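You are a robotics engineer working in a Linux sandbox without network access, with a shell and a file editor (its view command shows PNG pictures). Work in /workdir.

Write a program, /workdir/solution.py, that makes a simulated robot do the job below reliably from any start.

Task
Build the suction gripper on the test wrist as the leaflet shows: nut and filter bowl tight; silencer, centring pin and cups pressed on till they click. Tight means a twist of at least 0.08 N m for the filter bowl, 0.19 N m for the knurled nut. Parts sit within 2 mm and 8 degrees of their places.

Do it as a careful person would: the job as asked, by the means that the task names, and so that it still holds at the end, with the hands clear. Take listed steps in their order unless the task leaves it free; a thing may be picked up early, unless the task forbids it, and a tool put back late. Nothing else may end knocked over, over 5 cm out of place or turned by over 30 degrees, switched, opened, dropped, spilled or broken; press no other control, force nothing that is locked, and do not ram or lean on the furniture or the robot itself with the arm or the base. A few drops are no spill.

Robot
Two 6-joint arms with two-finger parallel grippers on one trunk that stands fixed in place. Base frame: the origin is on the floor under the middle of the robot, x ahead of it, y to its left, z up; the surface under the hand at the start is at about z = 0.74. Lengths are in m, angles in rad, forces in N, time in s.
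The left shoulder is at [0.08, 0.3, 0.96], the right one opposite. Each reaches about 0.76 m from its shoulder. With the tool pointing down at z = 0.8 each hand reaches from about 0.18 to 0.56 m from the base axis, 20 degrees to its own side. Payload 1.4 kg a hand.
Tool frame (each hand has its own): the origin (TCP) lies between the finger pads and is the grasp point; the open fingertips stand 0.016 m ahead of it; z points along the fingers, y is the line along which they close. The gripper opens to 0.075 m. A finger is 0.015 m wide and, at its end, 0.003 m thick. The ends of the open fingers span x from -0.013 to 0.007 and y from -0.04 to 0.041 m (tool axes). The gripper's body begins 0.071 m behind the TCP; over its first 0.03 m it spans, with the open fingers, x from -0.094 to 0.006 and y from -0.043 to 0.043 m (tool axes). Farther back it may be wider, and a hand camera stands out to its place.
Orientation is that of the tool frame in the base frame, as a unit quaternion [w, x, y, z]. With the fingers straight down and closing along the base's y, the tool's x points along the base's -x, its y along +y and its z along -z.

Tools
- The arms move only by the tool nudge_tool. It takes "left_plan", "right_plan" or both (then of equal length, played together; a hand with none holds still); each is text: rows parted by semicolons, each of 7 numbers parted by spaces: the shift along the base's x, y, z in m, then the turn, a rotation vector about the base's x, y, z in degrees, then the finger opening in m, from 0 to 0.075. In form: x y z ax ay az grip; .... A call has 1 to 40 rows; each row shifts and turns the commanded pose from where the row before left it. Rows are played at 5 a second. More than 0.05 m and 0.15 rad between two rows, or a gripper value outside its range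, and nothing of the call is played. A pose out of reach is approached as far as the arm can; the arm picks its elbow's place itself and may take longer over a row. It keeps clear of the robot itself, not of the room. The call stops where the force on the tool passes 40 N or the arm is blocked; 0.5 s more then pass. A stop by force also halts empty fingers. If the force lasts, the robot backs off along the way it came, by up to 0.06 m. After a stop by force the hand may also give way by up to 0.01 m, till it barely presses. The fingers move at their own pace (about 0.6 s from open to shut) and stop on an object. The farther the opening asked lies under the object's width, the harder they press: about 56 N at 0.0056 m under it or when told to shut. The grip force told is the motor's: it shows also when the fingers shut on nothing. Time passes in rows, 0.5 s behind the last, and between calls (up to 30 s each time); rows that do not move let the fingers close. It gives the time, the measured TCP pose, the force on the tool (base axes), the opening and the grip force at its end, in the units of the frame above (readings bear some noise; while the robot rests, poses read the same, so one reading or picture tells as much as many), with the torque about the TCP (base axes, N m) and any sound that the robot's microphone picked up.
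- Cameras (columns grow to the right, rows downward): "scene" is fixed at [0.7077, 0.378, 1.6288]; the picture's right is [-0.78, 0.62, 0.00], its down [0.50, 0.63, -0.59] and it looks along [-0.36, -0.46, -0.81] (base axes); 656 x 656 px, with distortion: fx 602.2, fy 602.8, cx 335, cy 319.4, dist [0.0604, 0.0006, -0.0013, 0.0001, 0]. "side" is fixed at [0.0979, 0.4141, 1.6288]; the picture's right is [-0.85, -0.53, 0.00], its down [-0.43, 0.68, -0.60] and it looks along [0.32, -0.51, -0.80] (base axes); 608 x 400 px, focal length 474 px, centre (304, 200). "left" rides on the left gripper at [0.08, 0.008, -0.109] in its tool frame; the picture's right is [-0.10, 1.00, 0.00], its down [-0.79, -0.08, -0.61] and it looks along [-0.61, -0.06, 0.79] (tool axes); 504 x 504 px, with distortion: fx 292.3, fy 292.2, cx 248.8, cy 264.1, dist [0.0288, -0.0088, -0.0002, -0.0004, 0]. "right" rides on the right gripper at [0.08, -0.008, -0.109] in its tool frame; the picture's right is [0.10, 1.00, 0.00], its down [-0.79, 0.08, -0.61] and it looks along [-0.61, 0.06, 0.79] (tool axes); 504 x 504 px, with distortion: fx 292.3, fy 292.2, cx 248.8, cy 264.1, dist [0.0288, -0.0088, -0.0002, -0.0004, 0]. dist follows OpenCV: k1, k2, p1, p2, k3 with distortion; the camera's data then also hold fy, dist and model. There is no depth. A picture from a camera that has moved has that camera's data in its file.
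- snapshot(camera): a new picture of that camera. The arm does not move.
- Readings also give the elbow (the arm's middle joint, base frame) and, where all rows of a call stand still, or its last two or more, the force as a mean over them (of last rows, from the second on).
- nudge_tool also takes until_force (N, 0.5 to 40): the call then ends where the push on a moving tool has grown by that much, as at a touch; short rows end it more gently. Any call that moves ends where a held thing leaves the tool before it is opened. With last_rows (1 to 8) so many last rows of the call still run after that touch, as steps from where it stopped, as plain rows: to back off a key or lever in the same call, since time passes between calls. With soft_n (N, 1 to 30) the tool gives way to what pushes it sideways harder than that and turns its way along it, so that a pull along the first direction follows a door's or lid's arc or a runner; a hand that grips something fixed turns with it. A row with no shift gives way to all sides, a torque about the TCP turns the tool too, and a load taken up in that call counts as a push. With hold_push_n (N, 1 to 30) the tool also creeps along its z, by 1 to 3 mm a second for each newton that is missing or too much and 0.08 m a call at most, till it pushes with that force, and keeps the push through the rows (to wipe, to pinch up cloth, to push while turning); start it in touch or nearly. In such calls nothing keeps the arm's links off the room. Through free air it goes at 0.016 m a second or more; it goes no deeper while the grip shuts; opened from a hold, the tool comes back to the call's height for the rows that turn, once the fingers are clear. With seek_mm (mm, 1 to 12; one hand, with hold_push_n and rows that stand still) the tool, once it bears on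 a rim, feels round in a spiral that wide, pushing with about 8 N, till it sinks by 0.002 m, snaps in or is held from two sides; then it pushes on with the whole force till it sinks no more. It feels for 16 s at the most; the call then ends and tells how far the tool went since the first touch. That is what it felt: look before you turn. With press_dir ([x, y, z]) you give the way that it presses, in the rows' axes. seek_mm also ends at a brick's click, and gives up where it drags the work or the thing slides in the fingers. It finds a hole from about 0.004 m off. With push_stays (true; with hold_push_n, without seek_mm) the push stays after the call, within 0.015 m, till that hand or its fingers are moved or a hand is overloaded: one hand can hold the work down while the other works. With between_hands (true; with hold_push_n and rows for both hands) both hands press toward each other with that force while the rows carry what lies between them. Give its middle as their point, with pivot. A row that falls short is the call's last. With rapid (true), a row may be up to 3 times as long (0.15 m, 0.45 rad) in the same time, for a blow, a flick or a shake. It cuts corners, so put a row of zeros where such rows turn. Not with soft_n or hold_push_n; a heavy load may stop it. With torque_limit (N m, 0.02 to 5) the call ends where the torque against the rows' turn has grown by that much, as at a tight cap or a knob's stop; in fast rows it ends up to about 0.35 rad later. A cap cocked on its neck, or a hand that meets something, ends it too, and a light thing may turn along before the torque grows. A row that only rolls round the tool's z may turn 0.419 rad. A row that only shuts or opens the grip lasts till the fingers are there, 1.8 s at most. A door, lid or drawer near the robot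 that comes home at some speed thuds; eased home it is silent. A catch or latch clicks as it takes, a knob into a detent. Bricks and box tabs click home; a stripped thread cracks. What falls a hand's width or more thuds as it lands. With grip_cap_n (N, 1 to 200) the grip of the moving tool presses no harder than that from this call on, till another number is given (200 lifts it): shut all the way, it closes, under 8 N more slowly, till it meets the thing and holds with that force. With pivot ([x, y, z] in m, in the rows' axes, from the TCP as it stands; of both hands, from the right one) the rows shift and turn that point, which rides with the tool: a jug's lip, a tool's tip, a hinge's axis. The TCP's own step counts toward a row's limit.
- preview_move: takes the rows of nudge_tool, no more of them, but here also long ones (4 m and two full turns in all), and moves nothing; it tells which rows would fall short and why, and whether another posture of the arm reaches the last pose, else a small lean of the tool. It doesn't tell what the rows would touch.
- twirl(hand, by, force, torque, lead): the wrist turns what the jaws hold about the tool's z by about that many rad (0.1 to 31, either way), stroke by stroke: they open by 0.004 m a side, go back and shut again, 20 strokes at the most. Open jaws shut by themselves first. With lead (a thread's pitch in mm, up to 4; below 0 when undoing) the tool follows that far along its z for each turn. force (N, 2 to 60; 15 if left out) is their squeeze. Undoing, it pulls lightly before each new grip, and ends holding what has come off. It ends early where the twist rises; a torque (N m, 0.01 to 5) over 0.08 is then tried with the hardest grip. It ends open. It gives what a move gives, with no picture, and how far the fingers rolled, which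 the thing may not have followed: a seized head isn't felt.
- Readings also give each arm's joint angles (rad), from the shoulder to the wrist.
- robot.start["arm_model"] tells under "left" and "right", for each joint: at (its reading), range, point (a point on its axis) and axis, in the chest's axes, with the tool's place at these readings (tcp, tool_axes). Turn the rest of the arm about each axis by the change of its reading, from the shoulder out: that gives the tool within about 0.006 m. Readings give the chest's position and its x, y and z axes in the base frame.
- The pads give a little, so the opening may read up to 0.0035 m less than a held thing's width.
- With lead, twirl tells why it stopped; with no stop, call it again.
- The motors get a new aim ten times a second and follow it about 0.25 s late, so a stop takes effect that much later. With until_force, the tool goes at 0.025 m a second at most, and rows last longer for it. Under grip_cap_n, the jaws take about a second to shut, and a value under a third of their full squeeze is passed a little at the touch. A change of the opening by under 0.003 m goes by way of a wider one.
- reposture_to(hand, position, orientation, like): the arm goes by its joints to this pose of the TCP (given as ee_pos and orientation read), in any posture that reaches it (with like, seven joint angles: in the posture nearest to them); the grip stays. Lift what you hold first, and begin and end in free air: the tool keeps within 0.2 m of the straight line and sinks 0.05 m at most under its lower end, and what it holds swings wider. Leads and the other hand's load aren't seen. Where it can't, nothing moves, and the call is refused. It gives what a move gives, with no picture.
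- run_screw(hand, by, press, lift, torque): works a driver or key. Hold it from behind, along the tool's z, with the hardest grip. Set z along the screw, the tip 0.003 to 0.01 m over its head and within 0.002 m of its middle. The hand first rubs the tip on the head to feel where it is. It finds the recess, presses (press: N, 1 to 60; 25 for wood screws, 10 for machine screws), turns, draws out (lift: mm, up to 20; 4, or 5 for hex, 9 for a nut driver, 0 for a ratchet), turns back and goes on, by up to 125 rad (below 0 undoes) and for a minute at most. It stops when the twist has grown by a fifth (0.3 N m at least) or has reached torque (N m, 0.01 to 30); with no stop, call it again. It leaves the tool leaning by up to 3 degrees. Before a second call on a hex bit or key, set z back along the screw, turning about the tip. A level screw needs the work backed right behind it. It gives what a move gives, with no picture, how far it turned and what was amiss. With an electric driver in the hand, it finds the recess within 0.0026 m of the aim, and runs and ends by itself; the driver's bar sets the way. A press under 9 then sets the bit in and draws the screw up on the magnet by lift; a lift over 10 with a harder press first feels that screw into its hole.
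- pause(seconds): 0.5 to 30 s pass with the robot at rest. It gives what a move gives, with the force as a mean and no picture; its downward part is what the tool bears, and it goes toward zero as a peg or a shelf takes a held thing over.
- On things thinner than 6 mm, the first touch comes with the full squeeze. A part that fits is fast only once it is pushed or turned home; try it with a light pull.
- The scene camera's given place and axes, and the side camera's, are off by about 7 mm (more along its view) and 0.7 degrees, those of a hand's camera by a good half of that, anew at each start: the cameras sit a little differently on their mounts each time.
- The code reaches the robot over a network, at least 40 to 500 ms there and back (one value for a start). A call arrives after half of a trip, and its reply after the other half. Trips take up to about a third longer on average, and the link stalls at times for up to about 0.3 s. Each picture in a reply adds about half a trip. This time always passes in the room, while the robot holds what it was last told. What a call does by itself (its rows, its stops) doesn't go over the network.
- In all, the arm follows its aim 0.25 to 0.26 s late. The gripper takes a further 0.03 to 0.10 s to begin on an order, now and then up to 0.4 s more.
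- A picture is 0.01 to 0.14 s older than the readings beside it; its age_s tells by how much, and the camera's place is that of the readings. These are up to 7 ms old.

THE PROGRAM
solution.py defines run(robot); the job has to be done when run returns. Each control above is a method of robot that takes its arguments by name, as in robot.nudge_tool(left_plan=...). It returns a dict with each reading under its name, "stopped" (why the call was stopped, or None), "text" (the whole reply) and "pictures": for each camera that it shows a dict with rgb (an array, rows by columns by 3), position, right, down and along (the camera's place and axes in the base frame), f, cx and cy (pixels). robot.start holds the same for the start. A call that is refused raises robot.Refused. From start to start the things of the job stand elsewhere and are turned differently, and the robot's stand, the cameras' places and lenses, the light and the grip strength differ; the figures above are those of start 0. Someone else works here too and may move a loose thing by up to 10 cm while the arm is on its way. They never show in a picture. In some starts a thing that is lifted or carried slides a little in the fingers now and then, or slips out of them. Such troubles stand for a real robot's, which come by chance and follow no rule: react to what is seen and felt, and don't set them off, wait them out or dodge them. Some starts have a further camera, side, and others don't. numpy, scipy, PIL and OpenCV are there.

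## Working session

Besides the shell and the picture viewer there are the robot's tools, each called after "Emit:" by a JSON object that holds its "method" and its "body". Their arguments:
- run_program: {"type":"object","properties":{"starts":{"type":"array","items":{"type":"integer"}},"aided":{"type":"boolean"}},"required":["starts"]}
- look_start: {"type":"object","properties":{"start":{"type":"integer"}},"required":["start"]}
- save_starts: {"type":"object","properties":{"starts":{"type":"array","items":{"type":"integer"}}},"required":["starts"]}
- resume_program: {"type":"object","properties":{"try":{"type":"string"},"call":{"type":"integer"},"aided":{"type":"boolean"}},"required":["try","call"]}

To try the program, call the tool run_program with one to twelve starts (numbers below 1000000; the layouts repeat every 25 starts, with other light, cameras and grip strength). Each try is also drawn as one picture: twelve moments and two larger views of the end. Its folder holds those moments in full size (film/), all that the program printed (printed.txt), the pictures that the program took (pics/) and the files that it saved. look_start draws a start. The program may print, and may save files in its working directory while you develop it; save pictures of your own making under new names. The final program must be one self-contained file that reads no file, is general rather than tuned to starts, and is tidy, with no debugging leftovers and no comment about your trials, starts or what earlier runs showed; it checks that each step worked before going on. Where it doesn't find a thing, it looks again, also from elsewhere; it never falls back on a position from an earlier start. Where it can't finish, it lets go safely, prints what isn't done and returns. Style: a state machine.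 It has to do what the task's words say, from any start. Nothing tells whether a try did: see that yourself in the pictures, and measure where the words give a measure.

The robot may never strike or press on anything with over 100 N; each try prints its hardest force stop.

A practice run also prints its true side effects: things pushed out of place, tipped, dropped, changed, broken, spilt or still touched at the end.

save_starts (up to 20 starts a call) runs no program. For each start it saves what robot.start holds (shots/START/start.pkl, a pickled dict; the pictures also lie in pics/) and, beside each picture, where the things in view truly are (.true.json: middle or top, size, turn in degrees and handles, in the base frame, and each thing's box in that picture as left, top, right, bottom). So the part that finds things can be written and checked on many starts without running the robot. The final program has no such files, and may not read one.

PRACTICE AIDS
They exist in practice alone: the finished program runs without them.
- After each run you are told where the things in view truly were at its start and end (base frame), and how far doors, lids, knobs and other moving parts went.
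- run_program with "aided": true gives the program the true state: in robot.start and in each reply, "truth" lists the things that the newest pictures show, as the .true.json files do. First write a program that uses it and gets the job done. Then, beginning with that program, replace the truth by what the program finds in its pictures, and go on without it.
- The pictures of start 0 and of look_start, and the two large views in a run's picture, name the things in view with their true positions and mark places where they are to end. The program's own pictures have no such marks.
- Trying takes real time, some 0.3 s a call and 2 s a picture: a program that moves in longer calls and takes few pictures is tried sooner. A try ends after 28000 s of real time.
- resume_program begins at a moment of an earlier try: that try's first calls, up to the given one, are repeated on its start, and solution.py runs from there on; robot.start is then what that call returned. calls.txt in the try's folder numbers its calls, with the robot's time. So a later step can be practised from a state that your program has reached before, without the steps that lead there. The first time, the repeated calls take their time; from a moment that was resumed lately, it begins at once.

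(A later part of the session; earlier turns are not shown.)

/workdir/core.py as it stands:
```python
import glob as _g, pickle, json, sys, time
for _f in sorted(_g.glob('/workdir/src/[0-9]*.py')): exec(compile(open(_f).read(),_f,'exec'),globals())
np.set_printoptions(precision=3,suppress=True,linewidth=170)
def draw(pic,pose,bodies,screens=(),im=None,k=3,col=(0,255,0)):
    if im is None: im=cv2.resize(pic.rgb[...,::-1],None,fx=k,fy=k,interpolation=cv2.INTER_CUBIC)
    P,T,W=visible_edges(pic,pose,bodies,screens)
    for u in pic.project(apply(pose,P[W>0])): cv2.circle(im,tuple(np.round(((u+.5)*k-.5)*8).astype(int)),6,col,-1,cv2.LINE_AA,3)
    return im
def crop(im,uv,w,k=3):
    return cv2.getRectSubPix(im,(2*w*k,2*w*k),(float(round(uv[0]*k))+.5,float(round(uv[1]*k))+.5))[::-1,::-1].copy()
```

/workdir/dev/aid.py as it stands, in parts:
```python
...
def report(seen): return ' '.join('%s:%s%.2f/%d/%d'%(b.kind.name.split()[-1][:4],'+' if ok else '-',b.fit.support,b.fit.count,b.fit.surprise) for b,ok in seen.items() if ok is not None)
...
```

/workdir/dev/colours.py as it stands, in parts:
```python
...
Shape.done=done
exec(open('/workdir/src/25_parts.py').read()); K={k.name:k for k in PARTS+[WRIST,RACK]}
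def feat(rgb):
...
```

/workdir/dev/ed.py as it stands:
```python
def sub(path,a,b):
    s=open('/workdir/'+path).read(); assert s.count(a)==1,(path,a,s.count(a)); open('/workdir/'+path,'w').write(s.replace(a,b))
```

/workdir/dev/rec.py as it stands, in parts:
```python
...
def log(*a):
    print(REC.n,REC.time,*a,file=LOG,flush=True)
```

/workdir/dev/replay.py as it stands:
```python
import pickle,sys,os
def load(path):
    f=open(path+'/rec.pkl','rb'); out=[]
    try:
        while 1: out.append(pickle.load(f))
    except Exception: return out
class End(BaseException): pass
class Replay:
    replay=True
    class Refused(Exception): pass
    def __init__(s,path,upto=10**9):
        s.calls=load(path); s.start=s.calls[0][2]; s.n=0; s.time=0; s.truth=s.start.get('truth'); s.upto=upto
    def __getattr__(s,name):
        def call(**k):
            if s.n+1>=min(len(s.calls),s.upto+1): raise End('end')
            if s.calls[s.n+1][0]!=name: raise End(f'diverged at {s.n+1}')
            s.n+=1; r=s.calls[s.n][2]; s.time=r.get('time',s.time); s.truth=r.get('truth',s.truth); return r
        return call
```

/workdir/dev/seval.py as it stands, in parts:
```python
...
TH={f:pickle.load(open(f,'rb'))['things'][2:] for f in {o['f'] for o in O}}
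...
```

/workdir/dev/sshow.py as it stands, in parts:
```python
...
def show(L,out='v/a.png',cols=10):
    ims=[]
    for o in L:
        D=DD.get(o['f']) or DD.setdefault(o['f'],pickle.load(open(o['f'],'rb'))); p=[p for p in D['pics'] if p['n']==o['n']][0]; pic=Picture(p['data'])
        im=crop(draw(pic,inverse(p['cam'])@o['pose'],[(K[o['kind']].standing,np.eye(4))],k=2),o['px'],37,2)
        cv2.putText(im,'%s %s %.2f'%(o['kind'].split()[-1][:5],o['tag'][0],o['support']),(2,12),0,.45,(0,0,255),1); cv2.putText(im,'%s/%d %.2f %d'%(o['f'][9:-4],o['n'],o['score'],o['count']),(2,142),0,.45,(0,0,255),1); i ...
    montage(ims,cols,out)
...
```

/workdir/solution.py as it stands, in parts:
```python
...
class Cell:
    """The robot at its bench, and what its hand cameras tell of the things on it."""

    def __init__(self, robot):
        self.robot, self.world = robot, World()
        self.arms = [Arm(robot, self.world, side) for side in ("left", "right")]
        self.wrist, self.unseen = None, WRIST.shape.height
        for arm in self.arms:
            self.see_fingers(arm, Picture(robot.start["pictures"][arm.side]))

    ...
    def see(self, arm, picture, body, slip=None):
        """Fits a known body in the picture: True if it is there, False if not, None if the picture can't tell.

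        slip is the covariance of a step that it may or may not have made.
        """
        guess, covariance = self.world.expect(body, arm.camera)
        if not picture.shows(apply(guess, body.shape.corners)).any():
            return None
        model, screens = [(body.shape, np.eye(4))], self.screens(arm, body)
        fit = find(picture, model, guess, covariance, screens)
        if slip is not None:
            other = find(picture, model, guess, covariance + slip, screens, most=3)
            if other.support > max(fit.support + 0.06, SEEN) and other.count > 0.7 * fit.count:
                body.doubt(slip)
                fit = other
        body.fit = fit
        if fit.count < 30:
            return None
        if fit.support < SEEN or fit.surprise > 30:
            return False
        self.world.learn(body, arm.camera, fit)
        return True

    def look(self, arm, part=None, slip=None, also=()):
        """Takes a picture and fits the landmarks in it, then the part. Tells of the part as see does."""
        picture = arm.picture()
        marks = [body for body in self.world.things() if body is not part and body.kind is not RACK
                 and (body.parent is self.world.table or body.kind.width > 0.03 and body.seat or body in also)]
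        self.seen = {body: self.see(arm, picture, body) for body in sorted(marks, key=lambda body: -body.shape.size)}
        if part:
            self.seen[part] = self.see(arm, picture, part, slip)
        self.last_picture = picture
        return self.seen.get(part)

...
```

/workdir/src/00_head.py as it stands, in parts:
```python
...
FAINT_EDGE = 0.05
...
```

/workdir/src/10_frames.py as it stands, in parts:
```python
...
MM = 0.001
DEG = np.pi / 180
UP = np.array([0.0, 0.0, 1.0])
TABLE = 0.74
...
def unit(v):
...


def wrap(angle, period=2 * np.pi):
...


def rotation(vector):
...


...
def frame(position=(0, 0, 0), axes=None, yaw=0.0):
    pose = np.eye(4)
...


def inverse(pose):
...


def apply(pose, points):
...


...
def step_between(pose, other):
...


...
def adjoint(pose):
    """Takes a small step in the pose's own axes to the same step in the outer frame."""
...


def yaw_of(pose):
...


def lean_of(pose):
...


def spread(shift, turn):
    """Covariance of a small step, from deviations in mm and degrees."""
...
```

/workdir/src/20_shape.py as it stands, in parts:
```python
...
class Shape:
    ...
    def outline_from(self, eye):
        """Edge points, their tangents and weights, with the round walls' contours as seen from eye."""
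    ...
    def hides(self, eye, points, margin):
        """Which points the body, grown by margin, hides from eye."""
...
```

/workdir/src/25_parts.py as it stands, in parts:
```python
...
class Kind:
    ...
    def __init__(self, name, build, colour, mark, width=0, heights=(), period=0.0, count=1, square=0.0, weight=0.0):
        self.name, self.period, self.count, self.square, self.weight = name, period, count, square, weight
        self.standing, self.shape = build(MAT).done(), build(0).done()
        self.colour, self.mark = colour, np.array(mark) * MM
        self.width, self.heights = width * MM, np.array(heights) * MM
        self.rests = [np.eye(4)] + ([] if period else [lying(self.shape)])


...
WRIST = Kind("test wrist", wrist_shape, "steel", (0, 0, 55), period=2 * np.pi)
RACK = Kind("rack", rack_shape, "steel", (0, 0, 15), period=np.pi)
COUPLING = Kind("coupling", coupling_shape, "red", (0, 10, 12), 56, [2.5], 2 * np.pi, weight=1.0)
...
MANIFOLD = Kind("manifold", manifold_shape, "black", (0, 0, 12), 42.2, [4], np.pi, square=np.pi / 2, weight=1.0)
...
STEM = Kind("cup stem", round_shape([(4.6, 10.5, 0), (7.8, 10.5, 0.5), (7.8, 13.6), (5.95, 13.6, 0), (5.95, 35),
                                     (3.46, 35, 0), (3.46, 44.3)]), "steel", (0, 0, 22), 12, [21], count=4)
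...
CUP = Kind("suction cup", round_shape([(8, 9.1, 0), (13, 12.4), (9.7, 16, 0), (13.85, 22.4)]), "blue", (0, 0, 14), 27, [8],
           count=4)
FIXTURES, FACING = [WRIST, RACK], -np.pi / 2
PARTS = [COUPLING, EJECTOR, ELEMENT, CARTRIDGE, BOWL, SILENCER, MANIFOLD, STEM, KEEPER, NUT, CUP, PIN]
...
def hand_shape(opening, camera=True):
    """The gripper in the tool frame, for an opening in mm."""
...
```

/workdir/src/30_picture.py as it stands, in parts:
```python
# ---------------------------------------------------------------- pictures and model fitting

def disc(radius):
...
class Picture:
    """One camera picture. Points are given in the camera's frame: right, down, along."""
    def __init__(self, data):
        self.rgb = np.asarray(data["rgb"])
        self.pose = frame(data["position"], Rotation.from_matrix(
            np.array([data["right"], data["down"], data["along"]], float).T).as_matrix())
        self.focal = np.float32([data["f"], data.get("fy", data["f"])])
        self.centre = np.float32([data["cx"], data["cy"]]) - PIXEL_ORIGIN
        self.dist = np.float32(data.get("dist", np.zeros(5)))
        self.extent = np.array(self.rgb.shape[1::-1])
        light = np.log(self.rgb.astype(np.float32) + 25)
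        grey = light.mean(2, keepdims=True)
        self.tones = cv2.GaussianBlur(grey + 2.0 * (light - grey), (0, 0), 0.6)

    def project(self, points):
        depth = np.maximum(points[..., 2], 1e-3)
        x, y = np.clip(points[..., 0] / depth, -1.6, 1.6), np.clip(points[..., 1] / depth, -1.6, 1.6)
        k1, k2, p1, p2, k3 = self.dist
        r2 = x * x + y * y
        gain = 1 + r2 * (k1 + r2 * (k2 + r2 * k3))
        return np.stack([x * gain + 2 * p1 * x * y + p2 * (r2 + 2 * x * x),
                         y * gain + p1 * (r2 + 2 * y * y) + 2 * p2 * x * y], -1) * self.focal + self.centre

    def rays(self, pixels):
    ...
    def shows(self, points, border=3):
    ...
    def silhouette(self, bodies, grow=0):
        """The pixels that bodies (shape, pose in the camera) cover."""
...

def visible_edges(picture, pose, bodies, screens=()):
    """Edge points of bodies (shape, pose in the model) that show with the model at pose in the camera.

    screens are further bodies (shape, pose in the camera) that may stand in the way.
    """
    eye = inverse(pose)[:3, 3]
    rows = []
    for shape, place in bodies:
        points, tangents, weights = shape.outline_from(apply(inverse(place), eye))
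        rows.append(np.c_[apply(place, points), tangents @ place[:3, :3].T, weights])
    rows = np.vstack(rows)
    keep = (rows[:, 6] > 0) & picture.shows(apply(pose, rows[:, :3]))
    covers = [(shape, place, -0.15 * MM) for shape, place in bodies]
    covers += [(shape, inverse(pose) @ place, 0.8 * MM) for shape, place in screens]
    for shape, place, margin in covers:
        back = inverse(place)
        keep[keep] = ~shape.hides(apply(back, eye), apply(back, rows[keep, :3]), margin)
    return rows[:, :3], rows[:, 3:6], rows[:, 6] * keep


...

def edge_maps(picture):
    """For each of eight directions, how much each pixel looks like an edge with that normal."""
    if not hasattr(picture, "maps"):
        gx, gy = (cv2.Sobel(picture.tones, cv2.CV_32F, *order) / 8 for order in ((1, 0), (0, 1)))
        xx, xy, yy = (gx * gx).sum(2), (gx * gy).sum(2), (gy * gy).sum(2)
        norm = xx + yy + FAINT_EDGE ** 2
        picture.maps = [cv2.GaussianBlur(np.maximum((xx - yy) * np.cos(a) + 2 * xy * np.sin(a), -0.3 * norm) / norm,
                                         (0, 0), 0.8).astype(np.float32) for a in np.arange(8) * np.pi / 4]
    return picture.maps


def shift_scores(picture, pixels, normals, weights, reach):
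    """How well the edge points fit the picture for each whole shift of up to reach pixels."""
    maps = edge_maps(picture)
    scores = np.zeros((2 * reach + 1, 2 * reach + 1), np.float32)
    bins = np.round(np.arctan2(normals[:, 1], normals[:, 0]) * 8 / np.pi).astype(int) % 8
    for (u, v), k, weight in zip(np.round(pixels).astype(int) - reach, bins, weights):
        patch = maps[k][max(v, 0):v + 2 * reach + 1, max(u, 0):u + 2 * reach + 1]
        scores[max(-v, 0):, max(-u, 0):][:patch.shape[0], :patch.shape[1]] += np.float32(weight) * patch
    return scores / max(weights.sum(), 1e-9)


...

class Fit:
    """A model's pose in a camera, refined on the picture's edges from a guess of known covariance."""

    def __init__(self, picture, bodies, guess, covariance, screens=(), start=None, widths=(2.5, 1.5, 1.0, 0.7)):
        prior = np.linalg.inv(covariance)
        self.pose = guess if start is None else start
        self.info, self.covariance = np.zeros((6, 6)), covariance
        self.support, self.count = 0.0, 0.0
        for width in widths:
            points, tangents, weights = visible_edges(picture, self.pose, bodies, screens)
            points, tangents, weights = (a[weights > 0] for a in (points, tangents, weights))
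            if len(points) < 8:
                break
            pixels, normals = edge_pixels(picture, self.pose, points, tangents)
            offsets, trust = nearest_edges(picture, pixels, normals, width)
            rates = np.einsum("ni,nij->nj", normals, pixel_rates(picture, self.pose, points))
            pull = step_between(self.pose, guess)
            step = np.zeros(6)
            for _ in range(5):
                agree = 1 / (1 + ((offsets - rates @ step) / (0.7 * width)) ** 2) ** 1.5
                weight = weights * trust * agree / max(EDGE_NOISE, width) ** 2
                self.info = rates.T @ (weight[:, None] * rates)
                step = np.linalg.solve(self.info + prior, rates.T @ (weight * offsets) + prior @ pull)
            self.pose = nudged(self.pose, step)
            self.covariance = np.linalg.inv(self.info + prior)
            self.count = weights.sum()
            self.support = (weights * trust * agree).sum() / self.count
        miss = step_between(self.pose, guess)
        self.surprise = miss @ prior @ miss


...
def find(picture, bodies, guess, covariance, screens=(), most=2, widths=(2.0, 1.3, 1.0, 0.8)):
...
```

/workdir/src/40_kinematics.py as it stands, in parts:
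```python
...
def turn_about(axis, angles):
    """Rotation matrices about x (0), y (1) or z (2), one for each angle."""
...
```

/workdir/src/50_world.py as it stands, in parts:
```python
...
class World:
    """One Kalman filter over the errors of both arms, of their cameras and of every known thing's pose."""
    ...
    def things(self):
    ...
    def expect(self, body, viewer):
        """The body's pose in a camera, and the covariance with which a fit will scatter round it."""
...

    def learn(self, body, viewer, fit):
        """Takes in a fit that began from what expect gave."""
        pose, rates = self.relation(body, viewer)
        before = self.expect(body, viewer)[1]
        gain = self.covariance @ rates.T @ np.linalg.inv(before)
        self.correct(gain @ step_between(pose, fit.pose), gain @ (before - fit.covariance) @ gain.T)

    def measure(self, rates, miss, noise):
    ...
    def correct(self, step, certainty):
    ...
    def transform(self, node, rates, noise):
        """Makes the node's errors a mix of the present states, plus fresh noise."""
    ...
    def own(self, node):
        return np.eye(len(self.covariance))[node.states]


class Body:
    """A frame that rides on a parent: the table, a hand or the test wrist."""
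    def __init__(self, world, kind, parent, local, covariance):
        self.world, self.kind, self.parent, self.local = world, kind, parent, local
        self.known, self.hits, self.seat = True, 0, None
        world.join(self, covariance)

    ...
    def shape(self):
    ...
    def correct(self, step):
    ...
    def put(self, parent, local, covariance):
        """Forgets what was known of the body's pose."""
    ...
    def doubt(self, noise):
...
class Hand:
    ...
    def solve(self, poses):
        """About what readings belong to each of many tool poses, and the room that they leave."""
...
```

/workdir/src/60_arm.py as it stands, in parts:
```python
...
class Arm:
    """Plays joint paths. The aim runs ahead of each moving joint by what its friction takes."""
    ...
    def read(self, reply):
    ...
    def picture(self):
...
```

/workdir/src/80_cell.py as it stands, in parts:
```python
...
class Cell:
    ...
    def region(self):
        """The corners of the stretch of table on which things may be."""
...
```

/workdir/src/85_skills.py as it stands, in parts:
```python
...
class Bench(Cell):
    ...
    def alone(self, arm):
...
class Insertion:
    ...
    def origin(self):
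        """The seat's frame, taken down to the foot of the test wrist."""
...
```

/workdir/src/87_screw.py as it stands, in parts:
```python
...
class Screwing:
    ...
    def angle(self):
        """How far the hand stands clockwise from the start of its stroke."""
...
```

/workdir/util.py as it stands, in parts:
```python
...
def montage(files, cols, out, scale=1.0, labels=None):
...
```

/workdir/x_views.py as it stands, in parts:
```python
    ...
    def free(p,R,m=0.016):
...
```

```bash
cd /workdir && kill -- -$(cat /tmp/bash_jobs.1000/1acb6d8afa99/pid) 2>/dev/null; tail -n +11 /tmp/bash_jobs.1000/1acb6d8afa99/stdout | cut -c1-500
cat > src/35_search.py <<'E'
# ---------------------------------------------------------------- searching a picture

FOUND = 0.38


def colours(picture, mat):
    """Masks of the parts' colours, judged against the colour of the mat."""
    light = cv2.GaussianBlur(np.log(picture.rgb.astype(np.float32) + 12), (0, 0), 1.0)
    light -= np.median(light[::2, ::2][mat | (mat.sum() < 200)], axis=0)
    red, green, blue = np.moveaxis(light, 2, 0)
    bright, warm, greenish = (red + green + blue) / 3, red - blue, green - (red + blue) / 2
    plain = (warm > -0.25) & (warm < 0.5) & (np.abs(greenish) < 0.12)
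    return {"red": (warm > 0.4) & (greenish < 0.04), "brass": (warm > 0.4) & (greenish > 0.1 * warm),
            "green": (warm > -0.25) & (warm < 0.45) & (greenish > 0.14), "blue": warm < -0.28,
            "black": plain & (bright < -0.4), "white": plain & (warm > 0.08) & (bright > -0.25),
            "clear": plain & (bright > -0.3), "steel": plain, "mat": plain & (warm < 0.07) & (bright > -0.6)}


class Template:
    """The edges to look for when a thing rests in some way, about the point that has its telling colour."""

    def __init__(self, kind, rest):
        self.kind, self.rest, self.mark = kind, rest, apply(rest, kind.mark)
        self.upright = lean_of(rest) < 0.3
        self.shape = kind.standing if self.upright else kind.shape
        self.round = self.upright and not kind.period
        eye = apply(inverse(rest), self.mark + ((-0.17, 0, 0.23) if self.round else UP))
        points, tangents, weights = self.shape.outline_from(eye)
        keep = np.flatnonzero((weights > 0.5) & ~self.shape.hides(eye, points, -0.15 * MM))
        self.edges = np.float32([apply(rest, points[keep]) - self.mark, tangents[keep] @ rest[:3, :3].T])
        self.few = self.edges[:, np.linspace(0, len(keep) - 1, min(len(keep), 48)).astype(int)]
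        reach = np.linalg.norm(self.edges[0, :, :2], axis=1).max()
        self.coarse = int(reach > 0.035)
        self.turns = np.arange(0, kind.period or 2 * np.pi, (6 if self.coarse else 3.5) * MM / reach)
        if kind is WRIST:
            self.turns = FACING + np.arange(-8, 9, 4) * DEG


@functools.lru_cache(None)
def templates_of(kind):
    return [Template(kind, rest) for rest in kind.rests]


class Search:
    """Looks for things on a region of the table, up to some distance, where the known ones leave a picture free."""

    def __init__(self, picture, view, screens, region, distance):
        self.picture, self.view, self.screens, self.eye = picture, view, screens, inverse(view)[:3, 3]
        self.region, self.distance = region, distance
        self.free = ~picture.silhouette(screens, 2)
        bare = self.free | picture.silhouette([body for body in screens if body[0] in (WRIST.standing, RACK.standing)], 2)
        edges = picture.edges * bare[..., None]
        self.edges = [cv2.GaussianBlur(edges, (0, 0), blur) for blur in (0.8, 2.0)]
        near = cv2.GaussianBlur(np.dstack([edges, np.hypot(edges[..., 0], edges[..., 1])])[::2, ::2], (0, 0), 3.5)
        self.busy = near[..., 2] - np.hypot(near[..., 0], near[..., 1]) > 0.012
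        pixels = np.stack(np.meshgrid(*map(np.arange, picture.extent)), -1)[::2, ::2]
        self.rays = (picture.rays(pixels) @ view[:3, :3]).reshape(*pixels.shape[:2], 3)
        self.colours = colours(picture, self.free[::2, ::2] & self.spots(0.0)[1])

    def spots(self, height):
        """Where every other pixel's ray comes down to the height, and whether that is to be searched."""
        lengths = (height - self.eye[2]) / np.minimum(self.rays[..., 2], -1e-3)
        spots = self.eye + self.rays * lengths[..., None]
        inside = (spots[..., :2] > self.region[0]) & (spots[..., :2] < self.region[1])
        return spots, inside[..., 0] & inside[..., 1] & (lengths < self.distance)

    def scores(self, edges, origins, axes, coarse=0):
        """How well edge points and their tangents meet the picture, for each of many poses in the camera."""
        points, tangents = edges[:, None] @ np.float32(axes).reshape(-1, 3, 3).swapaxes(1, 2)
        points = np.float32(origins).reshape(-1, 1, 3) + points
        x, y = (tangents[..., k] * points[..., 2] - tangents[..., 2] * points[..., k] for k in (0, 1))
        seen = cv2.remap(self.edges[coarse], self.picture.project(points), None, cv2.INTER_LINEAR)
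        return np.maximum((seen[..., 0] * (y * y - x * x) - seen[..., 1] * 2 * x * y) / (x * x + y * y + 1e-12), -0.2).mean(1)

    def propose(self, template):
        """The likeliest poses on the table."""
        spots, inside = self.spots(template.mark[2])
        seeds = inside & (self.colours[template.kind.colour] & self.free)[::2, ::2] & (self.busy | bool(template.coarse))
        if template.coarse:
            seeds[1::2], seeds[:, 1::2] = False, False
        spots, found = spots[seeds][::seeds.sum() // 20000 + 1], []
        if not len(spots):
            return found
        yaws = np.array([np.arctan2(*(spots - self.eye).T[1::-1])] if template.round else template.turns[:, None])
        scores = np.array([self.scores(template.few, apply(self.view, spots), self.view[:3, :3] @ turn_about(2, yaw),
                                       template.coarse) for yaw in yaws])
        yaws, scores = np.broadcast_to(yaws, scores.shape)[scores.argmax(0), np.arange(len(spots))], scores.max(0)
        while len(found) <= template.kind.count and scores.max() > 0.21 - 0.06 * template.coarse:
            k = scores.argmax()
            found.append(frame(spots[k], yaw=yaws[k]) @ frame(-template.mark) @ template.rest)
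            scores[np.linalg.norm(spots - spots[k], axis=1) < 0.012 + 0.02 * template.coarse] = 0
        return found

    def best_turn(self, template, pose):
        """The pose in the camera turned about its own axis to where its holes and pins fit best."""
        turns = np.arange(0, template.kind.period, 2 * DEG)
        edges = template.edges + np.float32([template.mark, (0, 0, 0)])[:, None]
        scores = self.scores(edges, pose[:3, 3], pose[:3, :3] @ turn_about(2, turns))
        return pose @ frame(yaw=turns[scores.argmax()])

    def on_mat(self, cover):
        """How much of what lies round a patch of the picture is mat."""
        ring = (cv2.dilate(np.uint8(cover), disc(10)) > cv2.dilate(np.uint8(cover), disc(3))) & self.free
        return (self.colours["mat"] & ring).sum() / max(ring.sum(), 1)


class Find:
    """A proposal, fitted to the picture. Its merit tells how well it explains that."""

    def __init__(self, search, template, pose):
        self.kind, picture, model = template.kind, search.picture, [(template.shape, np.eye(4))]
        errors = in_own_axes(pose, spread((4, 4, 3), (1.5, 1.5, 6) if template.upright else (7, 7, 7)))
        fit = Fit(picture, model, search.view @ pose, errors, search.screens, widths=(2.5 + template.coarse, 1.6, 0.9))
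        if self.kind in (COUPLING, MANIFOLD):
            fit = Fit(picture, model, search.best_turn(template, fit.pose), errors, search.screens, widths=(1.3, 0.9))
        eye = inverse(fit.pose)[:3, 3]
        points, _, weights = template.shape.outline_from(eye)
        whole = weights[~template.shape.hides(eye, points, -0.15 * MM)].sum()
        self.cover = picture.silhouette([(template.shape, fit.pose)])
        self.merit = (fit.support + fit.weakest) / 2 * min(1, fit.count / whole + 0.15) - 0.04 * (not template.upright)
        self.fit, self.mat = fit, search.on_mat(self.cover)
        fitted = inverse(search.view) @ fit.pose
        middle = apply(fitted, template.shape.middle * UP)
        axes = rotation(UP * yaw_of(fitted @ inverse(pose))) @ pose[:3, :3]
        height = apply(pose, template.shape.middle * UP)[2]
        middle = search.eye + (middle - search.eye) * (height - search.eye[2]) / (middle[2] - search.eye[2])
        self.pose = frame(middle - axes @ (template.shape.middle * UP), axes)
E
python - <<'E'
import sys; sys.path.insert(0,'dev')
from ed import sub
f='src/30_picture.py'
s=open(f).read()
a=s.index('def edge_maps'); b=s.index('def shift_scores')
s=s[:a]+s[b:]
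s=s.replace('''    maps = edge_maps(picture)
''','').replace('patch = maps[k]','patch = picture.edge_maps[k]')
s=s.replace('''    def project(self, points):
        depth = np.maximum(points[..., 2], 1e-3)
        x, y = np.clip(points[..., 0] / depth, -1.6, 1.6), np.clip(points[..., 1] / depth, -1.6, 1.6)
        k1, k2, p1, p2, k3 = self.dist
        r2 = x * x + y * y
        gain = 1 + r2 * (k1 + r2 * (k2 + r2 * k3))
        return np.stack([x * gain + 2 * p1 * x * y + p2 * (r2 + 2 * x * x),
                         y * gain + p1 * (r2 + 2 * y * y) + 2 * p2 * x * y], -1) * self.focal + self.centre
''','''    @functools.cached_property
    def edges(self):
        """How much each pixel looks like an edge, times the cosine and sine of twice its normal's angle."""
        gx, gy = (cv2.Sobel(self.tones, cv2.CV_32F, *order, scale=1 / 8) for order in ((1, 0), (0, 1)))
        xx, xy, yy = (cv2.transform(product, np.ones((1, 3))) for product in (gx * gx, gx * gy, gy * gy))
        return np.dstack([xx - yy, 2 * xy]) / (xx + yy + FAINT_EDGE ** 2)[..., None]

    @functools.cached_property
    def edge_maps(self):
        """For each of eight directions, how much each pixel looks like an edge with that normal."""
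        return [cv2.GaussianBlur(np.maximum(cv2.transform(self.edges, np.array([[np.cos(a), np.sin(a)]])), -0.3), (0, 0), 0.8)
                for a in np.arange(8) * np.pi / 4]

    def project(self, points):
        depth = np.maximum(points[..., 2], 1e-3)
        x, y = points[..., 0] / depth, points[..., 1] / depth
        k1, k2, p1, p2, k3 = self.dist
        r2 = np.minimum(x * x + y * y, 3)
        gain = 1 + r2 * (k1 + r2 * (k2 + r2 * k3)) + 2 * p1 * y + 2 * p2 * x
        return np.stack([(x * gain + p2 * r2) * self.focal[0] + self.centre[0],
                         (y * gain + p1 * r2) * self.focal[1] + self.centre[1]], -1)
''')
s=s.replace('''        grey = light.mean(2, keepdims=True)
        self.tones = cv2.GaussianBlur(grey + 2.0 * (light - grey), (0, 0), 0.6)''','''        self.tones = cv2.GaussianBlur(cv2.transform(light, 2 * np.eye(3) - 1 / 3), (0, 0), 0.6)''')
s=s.replace('''        self.support, self.count = 0.0, 0.0
''','''        self.support, self.weakest, self.count = 0.0, 0.0, 0.0
        screens = [(shape, place) for shape, place in screens if may_hide(shape, place, bodies[0][0], self.pose)]
''')
s=s.replace('''            self.support = (weights * trust * agree).sum() / self.count
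''','''            self.support = (weights * trust * agree).sum() / self.count
            met, asked = (normals.T * weights * trust * agree) @ normals, (normals.T * weights) @ normals + np.eye(2)
            self.weakest = np.linalg.eigvals(np.linalg.solve(asked, met)).real.min()
''')
s=s.replace('''def visible_edges(''','''def may_hide(shape, place, other, pose):
    """Whether the balls round two bodies in a camera's frame overlap in its picture."""
    middles = np.array([apply(place, shape.middle), apply(pose, other.middle)])
    sizes = np.arcsin(np.minimum((np.array([shape.size, other.size]) + 0.01) / np.linalg.norm(middles, axis=1), 1))
    return sizes.max() > 1.5 or np.dot(*unit(middles)) > np.cos(sizes.sum())


def visible_edges(''')
s=s.replace('''class Fit:
    """A model's pose in a camera, refined on the picture's edges from a guess of known covariance."""''','''class Fit:
    """A model's pose in a camera, refined on the picture's edges from a guess of known covariance.

    support is the share of its edges that the picture bears out, weakest that share in the worst direction.
    """''')
open(f,'w').write(s)
open('src/10_frames.py','a').write('''
def in_own_axes(pose, covariance):
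    """The covariance of a step in the outer frame's axes, in those of the pose."""
    axes = np.kron(np.eye(2), pose[:3, :3])
    return axes.T @ covariance @ axes

''')
sub('src/10_frames.py','''** 2)


def in_own''','''** 2)


def in_own''') if 0 else None
E
tail -12 src/10_frames.py
cat > dev/sbench.py <<'E'
exec(open('/workdir/core.py').read()); sys.path.insert(0,'/workdir')
import glob
K={k.name:k for k in PARTS+[WRIST,RACK]}
out=[]; tm={}
for f in sorted(glob.glob('v/survey_*.pkl'))[int(sys.argv[1])::2]:
    D=pickle.load(open(f,'rb')); wy=D['things'][0][1][1,3]
    for o in D['pics'][3:]:
        pic=Picture(o['data']); table=frame(UP*D['things'][0][1][2,3]); view=inverse(o['cam'])@table
        scr=[(hand_shape(round(op*1000),False),inverse(o['cam'])@pose) for op,pose in o['hands']]+[(K[n].standing,inverse(o['cam'])@pose) for n,pose in D['things'][:2]]
        t=time.time(); S=Search(pic,view,scr,np.array([(.2,wy-.38),(.72,wy+.42)]),.37); tm['init']=tm.get('init',0)+time.time()-t
        for k in PARTS:
          for T in templates_of(k)[:2 if k is STEM else 1]:
            t=time.time(); pr=S.propose(T); t1=time.time(); name=k.name+'_'*(not T.upright)
            for rank,pose in enumerate(pr):
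                F=Find(S,T,pose); fit=F.fit
                out.append(dict(f=f,n=o['n'],kind=name,rank=rank,score=F.mat,support=F.merit,sup=fit.support,weak=fit.weakest,count=fit.count,pose=table@F.pose,fitted=o['cam']@fit.pose,dist=np.linalg.norm(fit.pose[:3,3]),px=pic.project(apply(fit.pose,k.shape.middle))))
            tm[name]=tm.get(name,0)+t1-t; tm['fit']=tm.get('fit',0)+time.time()-t1
print({k:round(v/72,2) for k,v in tm.items()})
pickle.dump(out,open('v/sb%s.pkl'%sys.argv[1],'wb'))
E
sed -i "s/o\['pose'\],\[(K\[o\['kind'\]\]/o['fitted'],[(K[o['kind'].strip('_')]/" dev/sshow.py
export OMP_NUM_THREADS=1 OPENBLAS_NUM_THREADS=1; time (python dev/sbench.py 0 & python dev/sbench.py 1 >/dev/null; wait); python dev/seval.py
```

```text
def spread(shift, turn):
    """Covariance of a small step, from deviations in mm and degrees."""
    return np.diag(np.r_[np.broadcast_to(shift, 3) * MM, np.broadcast_to(turn, 3) * DEG] ** 2)


def in_own_axes(pose, covariance):
    """The covariance of a step in the outer frame's axes, in those of the pose."""
    axes = np.kron(np.eye(2), pose[:3, :3])
    return axes.T @ covariance @ axes

{'init': 0.1, 'coupling': 0.06, 'fit': 1.02, 'ejector body': 0.17, 'filter element': 0.02, 'nozzle cartridge': 0.01, 'filter bowl': 0.12, 'silencer': 0.02, 'manifold': 0.08, 'cup stem': 0.13, 'cup stem_': 3.28, 'keeper plate': 0.02, 'knurled nut': 0.01, 'suction cup': 0.01, 'centring pin': 0.02}
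coupling         n  40 sup [0.31 0.47 0.62] score [0.89 1.  ] rank>1 0 best [0.56 0.57 0.57] | false [0.44 0.36] conf [0.35 0.32]
ejector body     n  30 sup [0.45 0.52 0.63] score [0.65 0.94] rank>1 0 best [0.51 0.59 0.62] | false [0.33 0.26] conf [0.23 0.23]
filter element   n  33 sup [0.59 0.71 0.76] score [0.99 1.  ] rank>1 0 best [0.71 0.72 0.74] | false [0.47 0.43] conf [0.57 0.56]
filter bowl      n  32 sup [0.45 0.52 0.58] score [0.69 1.  ] rank>1 0 best [0.49 0.49 0.55] | false [0.45 0.42] conf [0.35 0.34]
silencer         n  41 sup [0.59 0.7  0.76] score [0.96 1.  ] rank>1 0 best [0.72 0.74 0.79] | false [0.42 0.36] conf [0.46 0.43]
manifold         n  24 sup [0.41 0.52 0.62] score [0.62 0.9 ] rank>1 0 best [0.58 0.6  0.63] | false [0.33 0.26] conf [0.46 0.39]
cup stem         n 116 sup [0.42 0.49 0.54] score [0.64 1.  ] rank>1 21 best [0.44 0.46 0.47] | false [0.38 0.35] conf [0.34 0.34]
cup stem_        n   1 sup [0. 0. 0.] score [0. 0.] rank>1 0 best [] | false [0.6  0.39] conf [0.39 0.38]
keeper plate     n  37 sup [0.23 0.41 0.56] score [0.82 1.  ] rank>1 0 best [0.38 0.5  0.51] | false [0.3  0.27] conf [0.24 0.21]
knurled nut      n  32 sup [0.59 0.65 0.7 ] score [0.92 1.  ] rank>1 0 best [0.6  0.67 0.67] | false [0.5  0.38] conf [0.53 0.48]
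centring pin     n  26 sup [0.54 0.6  0.65] score [0.87 1.  ] rank>1 0 best [0.54 0.54 0.59] | false [0.45 0.41] conf [0.51 0.48]
suction cup      n 121 sup [0.44 0.52 0.57] score [0.78 1.  ] rank>1 6 best [0.51 0.52 0.52] | false [0.5  0.43] conf [0.4  0.38]
nozzle cartridge n  27 sup [0.61 0.69 0.74] score [0.75 1.  ] rank>1 0 best [0.68 0.72 0.73] | false [0 0] conf [0]
real	6m52.930s
user	10m45.596s
sys	0m17.801s
```

```bash
cd /workdir && cat > dev/s3.py <<'E'
exec(open('dev/sshow.py').read().split("if __name__")[0])
for k,per in (('coupling',360),('manifold',180),('ejector body',360),('keeper plate',90)):
    X=[o for o in O if o['kind']==k and o['tag']=='true' and o['support']>.38]
    print(k,len(X),[(o['f'][9:-4],o['n'],round(o['dist'],2),round(o['support'],2),int(wrap(o['dyaw'],per))) for o in X if abs(wrap(o['dyaw'],per))>6])
T=[o for o in O if o['tag']=='true' and o['support']>.38]; print('mat of true',np.sort([o['score'] for o in T])[:12].round(2))
for f in TH:
    for i,(n,p) in enumerate(TH[f]):
        X=[o for o in T if o['f']==f and o['id']==i and o['score']>.35]
        if not X: print('never',f,n,p[:3,3])
def beaten(o): return any(t['f']==o['f'] and t['n']==o['n'] and t['id']==o['id'] and (t['support']>o['support'] or t['kind'] in('manifold','coupling','keeper plate','ejector body')) for t in T) and o['tag']=='conf'
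bad=sorted([o for o in O if o['tag']!='true' and o['score']>.35 and not beaten(o)],key=lambda o:-o['support'])[:30]
show(bad)
E
export OMP_NUM_THREADS=1 OPENBLAS_NUM_THREADS=1; python dev/s3.py | sed 's/np.float64//g'
```

```text
coupling 32 []
manifold 24 []
ejector body 29 []
keeper plate 31 []
mat of true [0.3  0.39 0.53 0.56 0.57 0.58 0.58 0.58 0.6  0.61 0.61 0.62]
never v/survey_7.pkl nozzle cartridge [ 0.48 -0.4   0.74]
```

View /workdir/v/a.png

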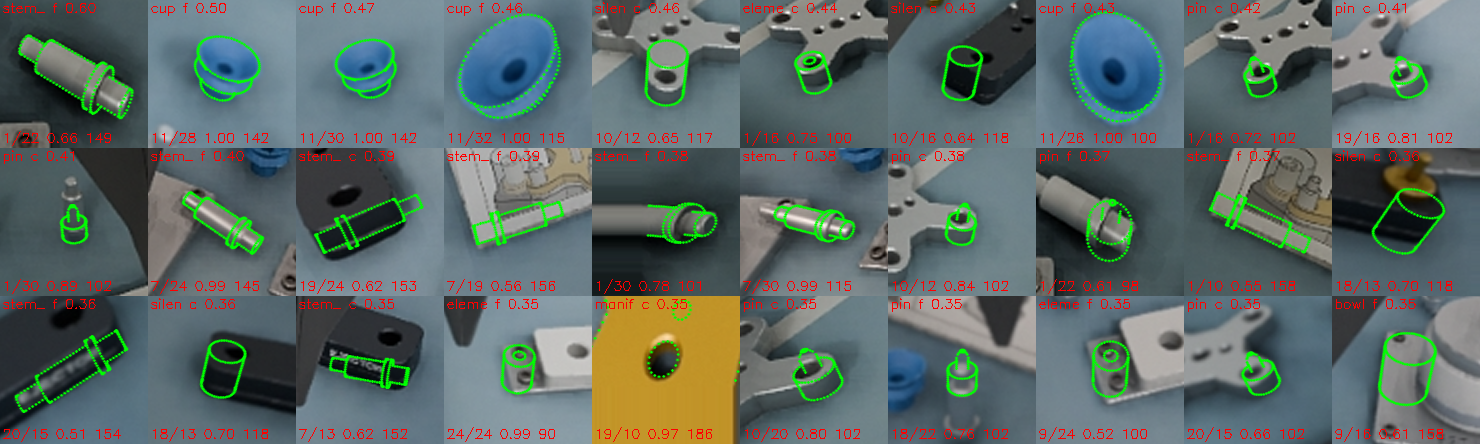

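```bash
cd /workdir
python - <<'E'
import sys; sys.path.insert(0,'dev')
from ed import sub
f='src/35_search.py'
sub(f,'FOUND = 0.38\n\n\n','')
sub(f,'''        self.colours = colours(picture, self.free[::2, ::2] & self.spots(0.0)[1])
''','''        self.colours = colours(picture, self.free[::2, ::2] & self.spots(0.0)[1])
        self.busy &= cv2.blur(np.float32(self.colours["mat"] | ~self.free)[::2, ::2], (35, 35)) > 0.2
''')
sub(f,'''        if template.coarse:
            seeds[1::2], seeds[:, 1::2] = False, False
''','''        if template.coarse:
            seeds[1::2], seeds[:, 1::2] = False, False
        elif not template.upright:
            seeds &= np.indices(seeds.shape).sum(0) % 2 == 0
''')
sub(f,'''        self.few = self.edges[:, np.linspace(0, len(keep) - 1, min(len(keep), 48)).astype(int)]
''','''        self.few = self.edges[:, np.linspace(0, len(keep) - 1, 48 if self.upright else 32).astype(int)]
''')
sub(f,'''        self.upright = lean_of(rest) < 0.3
        self.shape = kind.standing if self.upright else kind.shape
        self.round = self.upright and not kind.period
''','''        self.upright = abs(rest[2, 2]) > 0.99 + 0.0
        self.shape = kind.standing if rest[2, 2] > 0.99 else kind.shape
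        self.round = self.upright and not kind.period
'''.replace(' + 0.0',''))
sub(f,'''(6 if self.coarse else 3.5) * MM / reach)''','''(6 if self.coarse else 4) * MM / reach)''')
s=open(f).read(); s=s[:s.index('class Find:')]+'''class Find:
    """A proposal, fitted to the picture. Its merit tells how well it explains that."""

    def __init__(self, search, template, pose):
        self.kind, picture, model = template.kind, search.picture, [(template.shape, np.eye(4))]
        middle, guess = template.shape.middle * UP, search.view @ pose
        errors = about(middle, in_own_axes(pose, spread((4, 4, 3), (1.5, 1.5, 6) if template.upright else (11, 11, 7))))
        fit = Fit(picture, model, guess, errors, search.screens, widths=(2.5 + template.coarse, 1.6, 1.2, 0.9))
        if self.kind in (COUPLING, MANIFOLD):
            fit = Fit(picture, model, search.best_turn(template, fit.pose), errors, search.screens, widths=(1.3, 0.9))
        eye = inverse(fit.pose)[:3, 3]
        points, _, weights = template.shape.outline_from(eye)
        shown = fit.count / weights[~template.shape.hides(eye, points, -0.15 * MM)].sum()
        self.cover = picture.silhouette([(template.shape, fit.pose)])
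        self.merit = (fit.support + fit.weakest) / 2 * min(1, shown + 0.15) * (search.on_mat(self.cover) > 0.25)
        fitted = inverse(search.view) @ fit.pose
        axes = rotation(UP * yaw_of(fitted @ inverse(pose))) @ pose[:3, :3] if template.upright else fitted[:3, :3]
        ray = apply(fitted, middle) - search.eye
        self.pose = frame(search.eye + ray * (apply(pose, middle) - search.eye)[2] / ray[2] - axes @ middle, axes)
'''
open(f,'w').write(s)
s=open('src/10_frames.py').read().rstrip('\n')+'''


def about(point, covariance):
    """The covariance of a step whose turns go round the point instead of the origin."""
    return adjoint(frame(point)) @ covariance @ adjoint(frame(point)).T

'''
open('src/10_frames.py','w').write(s)
f='src/50_world.py'
sub(f,'''    def learn(self, body, viewer, fit):
        """Takes in a fit that began from what expect gave."""
''','''    def learn(self, body, viewer, fit, trusted=True):
        """Takes in a fit that began from what expect gave. If it isn't trusted, it corrects that body alone."""
''')
sub(f,'''        self.correct(gain @ step_between(pose, fit.pose), gain @ (before - fit.covariance) @ gain.T)
''','''        spared = (1 - self.own(body).sum(0)) * (not trusted)
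        self.correct(gain @ step_between(pose, fit.pose) * (1 - spared),
                     gain @ (before - fit.covariance) @ gain.T * (1 - np.outer(spared, spared)))
''')
sub(f,'''        return np.eye(len(self.covariance))[node.states]''','''        return np.eye(node.states.stop - node.states.start, len(self.covariance), node.states.start)''')
sub(f,'''        self.known, self.hits, self.seat = True, 0, None''','''        self.known, self.hits, self.merit, self.seat = True, 0, 0.0, None''')
sub('src/25_parts.py','''        self.rests = [np.eye(4)] + ([] if period else [lying(self.shape)])
''','''        self.rests = [np.eye(4)] if period else [np.eye(4), lying(self.shape)]
''')
E
cat > src/80_cell.py <<'E'
# ---------------------------------------------------------------- seeing

GONE, SEEN, FOUND = 0.22, 0.36, 0.41
NEAR = 0.37
RACK_PLACE = (0.212, 0.02, 0)


class Cell:
    """The robot at its bench, and what its hand cameras tell of the things on it."""

    def __init__(self, robot):
        self.robot, self.world = robot, World()
        self.arms = [Arm(robot, self.world, side) for side in ("left", "right")]
        self.wrist, self.toppled, self.hints = None, set(), []
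        for arm in self.arms:
            self.see_fingers(arm, Picture(robot.start["pictures"][arm.side]))

    def bodies(self, kind):
        return [body for body in self.world.things() if body.kind is kind]

    def loose(self, kind=None):
        """The parts that stand or lie on the table, the surest first."""
        return sorted((body for body in self.world.things() if body.parent is self.world.table
                       and body.kind in ([kind] if kind else PARTS)), key=lambda body: -body.merit)

    def missing(self):
        return [kind for kind in PARTS if sum(body.hits > 0 for body in self.bodies(kind)) < kind.count]

    def forget(self, body):
        body.known = False
        self.hints.append(np.r_[body.pose[:2, 3], TABLE])

    def screens(self, arm, without=None):
        view = inverse(arm.camera.pose)
        return [(body.shape, view @ body.pose) for body in self.world.things() + [other.hand for other in self.arms]
                if body is not without]

    def see_fingers(self, arm, picture):
        fit = find(picture, [(arm.hand.shape, np.eye(4))], *self.world.expect(arm.hand, arm.camera),
                   self.screens(arm, arm.hand), widths=(4, 2.5, 1.5, 1))
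        if fit.support > 0.6:
            self.world.learn(arm.hand, arm.camera, fit)

    def see(self, arm, picture, body, slip=None, trusted=True):
        """Fits a known body in the picture: True if it is there, False if not, None if the picture can't tell.

        slip is the covariance of a step that it may or may not have made.
        """
        guess, covariance = self.world.expect(body, arm.camera)
        if picture.shows(apply(guess, body.shape.corners)).mean() < 0.1:
            return None
        model, screens = [(body.shape, np.eye(4))], self.screens(arm, body)
        fit = find(picture, model, guess, covariance, screens)
        if slip is not None:
            other = find(picture, model, guess, covariance + slip, screens, most=3)
            if other.support > max(fit.support + 0.06, SEEN) and other.count > 0.7 * fit.count:
                body.doubt(slip)
                fit = other
        body.fit = fit
        if fit.count < 30:
            return None
        if fit.support < SEEN or fit.weakest < GONE or fit.surprise > 30:
            return False
        self.world.learn(body, arm.camera, fit, trusted and body.kind is not RACK)
        return True

    def review(self, arm, picture, body):
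        """Sees a landmark, and keeps count of whether a loose part is still where it was."""
        there = self.see(arm, picture, body)
        if there is None or body not in self.loose():
            return there
        if there:
            body.hits, body.merit = min(body.hits + 1, 3), 0.7 * body.merit + 0.3 * body.fit.support
        elif np.linalg.norm(body.fit.pose[:3, 3]) < NEAR and body.fit.count > 70:
            body.hits -= 4 if body.fit.support < GONE else 1
            if body.hits < 0:
                self.forget(body)
        return there

    def look(self, arm, part=None, slip=None, also=(), search=False):
        """Takes a picture and fits the landmarks in it, then the part. Tells of the part as see does."""
        self.picture = picture = arm.picture()
        marks = [body for body in self.world.things() if body is not part and (search or body.kind is not RACK)
                 and (body.parent is self.world.table or body.kind.width > 0.03 and body.seat or body in also)]
        marks.sort(key=lambda body: (body.hits == 0, -body.shape.size))
        self.seen = {body: self.review(arm, picture, body) for body in marks}
        if part:
            self.seen[part] = self.see(arm, picture, part, slip)
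        if search:
            self.discover(arm)
        return self.seen.get(part)

    def discover(self, arm):
        """Searches the last picture for what is missing, large things first, and for what looks like it."""
        if self.wrist:
            missing, distance = self.missing(), NEAR
            region = self.wrist.pose[:2, 3] + np.array([(-0.32, -0.38), (0.23, 0.43)])
        else:
            missing, distance, region = [WRIST], 0.55, np.array([(0.25, -0.7), (0.7, 0.7)])
        if not missing:
            return
        search = Search(self.picture, inverse(arm.camera.pose) @ self.world.table.pose, self.screens(arm), region, distance)
        small = [kind for kind in PARTS if self.wrist and not kind.period
                 and (kind in missing or kind.colour in ("white", "clear", "steel"))]
        for kinds in ([kind for kind in missing if kind.period], small):
            finds = [Find(search, template, pose) for kind in kinds
                     for template in templates_of(kind)[:None if kind in self.toppled and kind in missing else 1]
                     for pose in search.propose(template)]
            for found in sorted(finds, key=lambda found: -found.merit):
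                if found.merit > FOUND and (found.cover & search.free).sum() > 0.4 * found.cover.sum():
                    body = self.place(found.kind, found.pose, 30)
                    body.known, body.merit = bool(self.see(arm, self.picture, body, trusted=False)), found.merit
                    search.free &= ~(found.cover & body.known)

    def place(self, kind, pose, doubt, body=None):
        """A body at a pose on the table, within doubt (mm). Beside a fixture it may rest on that."""
        spares = [node for node in self.world.nodes if isinstance(node, Body) and not node.known]
        body = body or (spares[0] if spares else Body(self.world, kind, None, pose, np.zeros((6, 6))))
        beside = kind not in FIXTURES and any(
            other.shape.distance(apply(inverse(other.local) @ pose, kind.shape.corners)).min() < 0.004
            for other in self.world.things() if other.kind in FIXTURES)
        lying = abs(pose[2, 2]) < 0.99
        tilt = 12 if lying and beside else 5 if lying else 0.15
        errors = spread((doubt, doubt, 3 if beside else 1 if lying else 0.2), (tilt, tilt, 1.5 + doubt / 4))
        body.kind, body.seat = kind, None
        body.put(self.world.table, pose, about(kind.shape.middle * UP, in_own_axes(pose, errors)))
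        body.hits = int(doubt < 10)
        return body

    def settle_on(self, wrist):
        """Takes the body as the test wrist. The rack is bolted down beside it."""
        self.wrist, wrist.hits = wrist, 3
        self.place(RACK, wrist.local @ frame(RACK_PLACE), 5)
E
cat > dev/dbench.py <<'E'
exec(open('/workdir/core.py').read()); exec(open('/workdir/dev/aid.py').read()); exec(open('/workdir/dev/replay.py').read())
for run in sys.argv[1:]:
    R=Replay(run); T=pickle.load(open('v/survey_%s.pkl'%run.split('start')[-1],'rb'))['T']; b=Cell(R); t0=time.time(); ev=[]
    if any(t['tilt']>20 for t in T): b.toppled.add(STEM)
    def tag(x):
        c=apply(x.pose,x.kind.shape.middle*(0,0,1)); t=min(T,key=lambda t:np.linalg.norm(t['centre']-c)); d=np.linalg.norm(t['centre']-c)
        if x.kind in FIXTURES: return 'ok0'
        dy=abs(wrap(yaw_of(x.pose)-t['yaw']*DEG,x.kind.period))/DEG if x.kind.period else abs(lean_of(x.pose)/DEG-t['tilt'])
        if t['name']==x.kind.name and d<.016 and dy<8: return 'ok%d'%(d*1000)
        return '%s%s@%s(%.2f %.2f|%d)'%(x.kind.name.split()[-1],'_'*int(lean_of(x.pose)>.3),t['name'].split()[-1] if d<.03 else '',*c[:2],dy)
    for name,k,r in R.calls[1:]:
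        R.n+=1
        if name=='nudge_tool':
            for a in b.arms: a.read(r)
            continue
        R.n-=1; arm=b.arms[k['camera']=='right']; before={x:tag(x) for x in b.world.things()}; h=len(b.hints)
        b.look(arm,search=True)
        if not b.wrist and b.bodies(WRIST): b.settle_on(b.bodies(WRIST)[0])
        ev+=['%d+%s%.2f'%(R.n,tag(x),x.merit) for x in b.world.things() if (x not in before or x.hits==0 and b.seen.get(x) is False) and not tag(x).startswith('ok') and (x.kind is not CUP or '@(' not in tag(x))]
        ev+=['%d-(%.2f %.2f)'%(R.n,*p[:2]) for p in b.hints[h:]]
    th=b.world.things(); tags=[tag(x) for x in th]
    print(run[9:],'%ds'%(time.time()-t0),b.wrist.pose[:2,3],(inverse(b.wrist.pose)@b.bodies(RACK)[0].pose)[:2,3],'counts',{k.name.split()[-1]:n for k in FIXTURES+PARTS if (n:=sum(x.kind is k for x in th))!=k.count},'unconf',sum(x.hits==0 for x in th),'maxerr',max(int(t[2:]) for t in tags if t[:2]=='ok'),[t for t in tags if t[:2]!='ok' and 'cup@(' not in t],'EV',*ev,flush=True)
E
export OMP_NUM_THREADS=1 OPENBLAS_NUM_THREADS=1; time (ls -d runs/020_start* | xargs -P2 -n6 python dev/dbench.py)
```

```text
start2 19s [ 0.494 -0.202] [0.214 0.018] counts {} unconf 1 maxerr 3 [] EV
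start20 11s [ 0.491 -0.006] [0.204 0.022] counts {'coupling': 0, 'body': 0, 'element': 0, 'manifold': 0, 'stem': 2, 'plate': 0, 'cup': 3} unconf 4 maxerr 4 [] EV
start1 39s [ 0.493 -0.304] [0.211 0.025] counts {'element': 2} unconf 2 maxerr 1 ['element@(0.73 -0.14|0)'] EV 6+silencer@(0.37 0.03|0)0.45 10+element@(0.74 -0.14|0)0.44 12+silencer@(0.37 0.03|0)0.48 14-(0.37 0.03)
start24 16s [ 0.495 -0.303] [0.215 0.018] counts {} unconf 1 maxerr 3 [] EV
start10 17s [ 0.493 -0.302] [0.213 0.023] counts {} unconf 2 maxerr 2 [] EV
start6 16s [ 0.494 -0.103] [0.215 0.019] counts {} unconf 5 maxerr 2 [] EV
start11 16s [ 0.493 -0.105] [0.214 0.018] counts {} unconf 0 maxerr 2 [] EV 6+silencer@(0.44 0.18|0)0.47 11+silencer@(0.44 0.18|0)0.48 13-(0.44 0.18)
start14 15s [ 0.493 -0.053] [0.214 0.021] counts {'element': 2} unconf 5 maxerr 1 ['element@(0.40 -0.14|0)'] EV 17+element@(0.40 -0.14|0)0.72
start7 25s [ 0.494 -0.052] [0.213 0.024] counts {'stem': 5} unconf 3 maxerr 2 ['stem_@(0.70 0.09|88)'] EV 19+stem_@(0.70 0.09|88)0.44 22+stem_@(0.70 0.09|88)0.44 28+stem_@(0.70 0.09|88)0.44 30+stem_@(0.70 0.09|88)0.44
start18 15s [0.491 0.047] [0.214 0.019] counts {} unconf 0 maxerr 3 [] EV
start9 15s [ 0.441 -0.351] [0.217 0.007] counts {} unconf 4 maxerr 4 [] EV
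start19 13s [ 0.493 -0.302] [0.214 0.021] counts {} unconf 1 maxerr 2 [] EV
real	2m1.831s
user	3m40.420s
sys	0m4.732s
```

```bash
cd /workdir && cat > dev/dview.py <<'E'
exec(open('/workdir/core.py').read()); exec(open('/workdir/dev/aid.py').read()); exec(open('/workdir/dev/replay.py').read()); sys.path.insert(0,'/workdir')
from util import *
ims=[]
for spec in sys.argv[1:]:
    s,ns=spec.split(':'); ns=list(map(int,ns.split(','))); R=Replay('runs/020_start'+s); b=Cell(R)
    for name,k,r in R.calls[1:]:
        R.n+=1
        if name=='nudge_tool':
            for a in b.arms: a.read(r)
            continue
        R.n-=1; arm=b.arms[k['camera']=='right']; b.look(arm,search=True)
        if not b.wrist and b.bodies(WRIST): b.settle_on(b.bodies(WRIST)[0])
        if R.n in ns:
            im=cv2.resize(b.picture.rgb[...,::-1],None,fx=1.,fy=1.)
            for x in b.world.things(): draw(b.picture,inverse(arm.camera.pose)@x.pose,[(x.shape,np.eye(4))],b.screens(arm,x),im,1)
            ims.append(im[::-1,::-1][100:].copy()); print(spec,R.n,report(b.seen),yaw_of(b.wrist.pose)/DEG,(arm.hand.errors[0]/DEG).round(1))
        if R.n>=max(ns): break
montage(ims,3,'v/a.png')
E
export OMP_NUM_THREADS=1 OPENBLAS_NUM_THREADS=1; python dev/dview.py 20:6,11,13 14:17 9:3,22
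```

```text
Traceback (most recent call last):
  File "/workdir/dev/dview.py", line 16, in <module>
    ims.append(im[::-1,::-1][100:].copy()); print(spec,R.n,report(b.seen),yaw_of(b.wrist.pose)/DEG,(arm.hand.errors[0]/DEG).round(1))
                                                                                 ^^^^^^^^^^^^
AttributeError: 'NoneType' object has no attribute 'pose'
```

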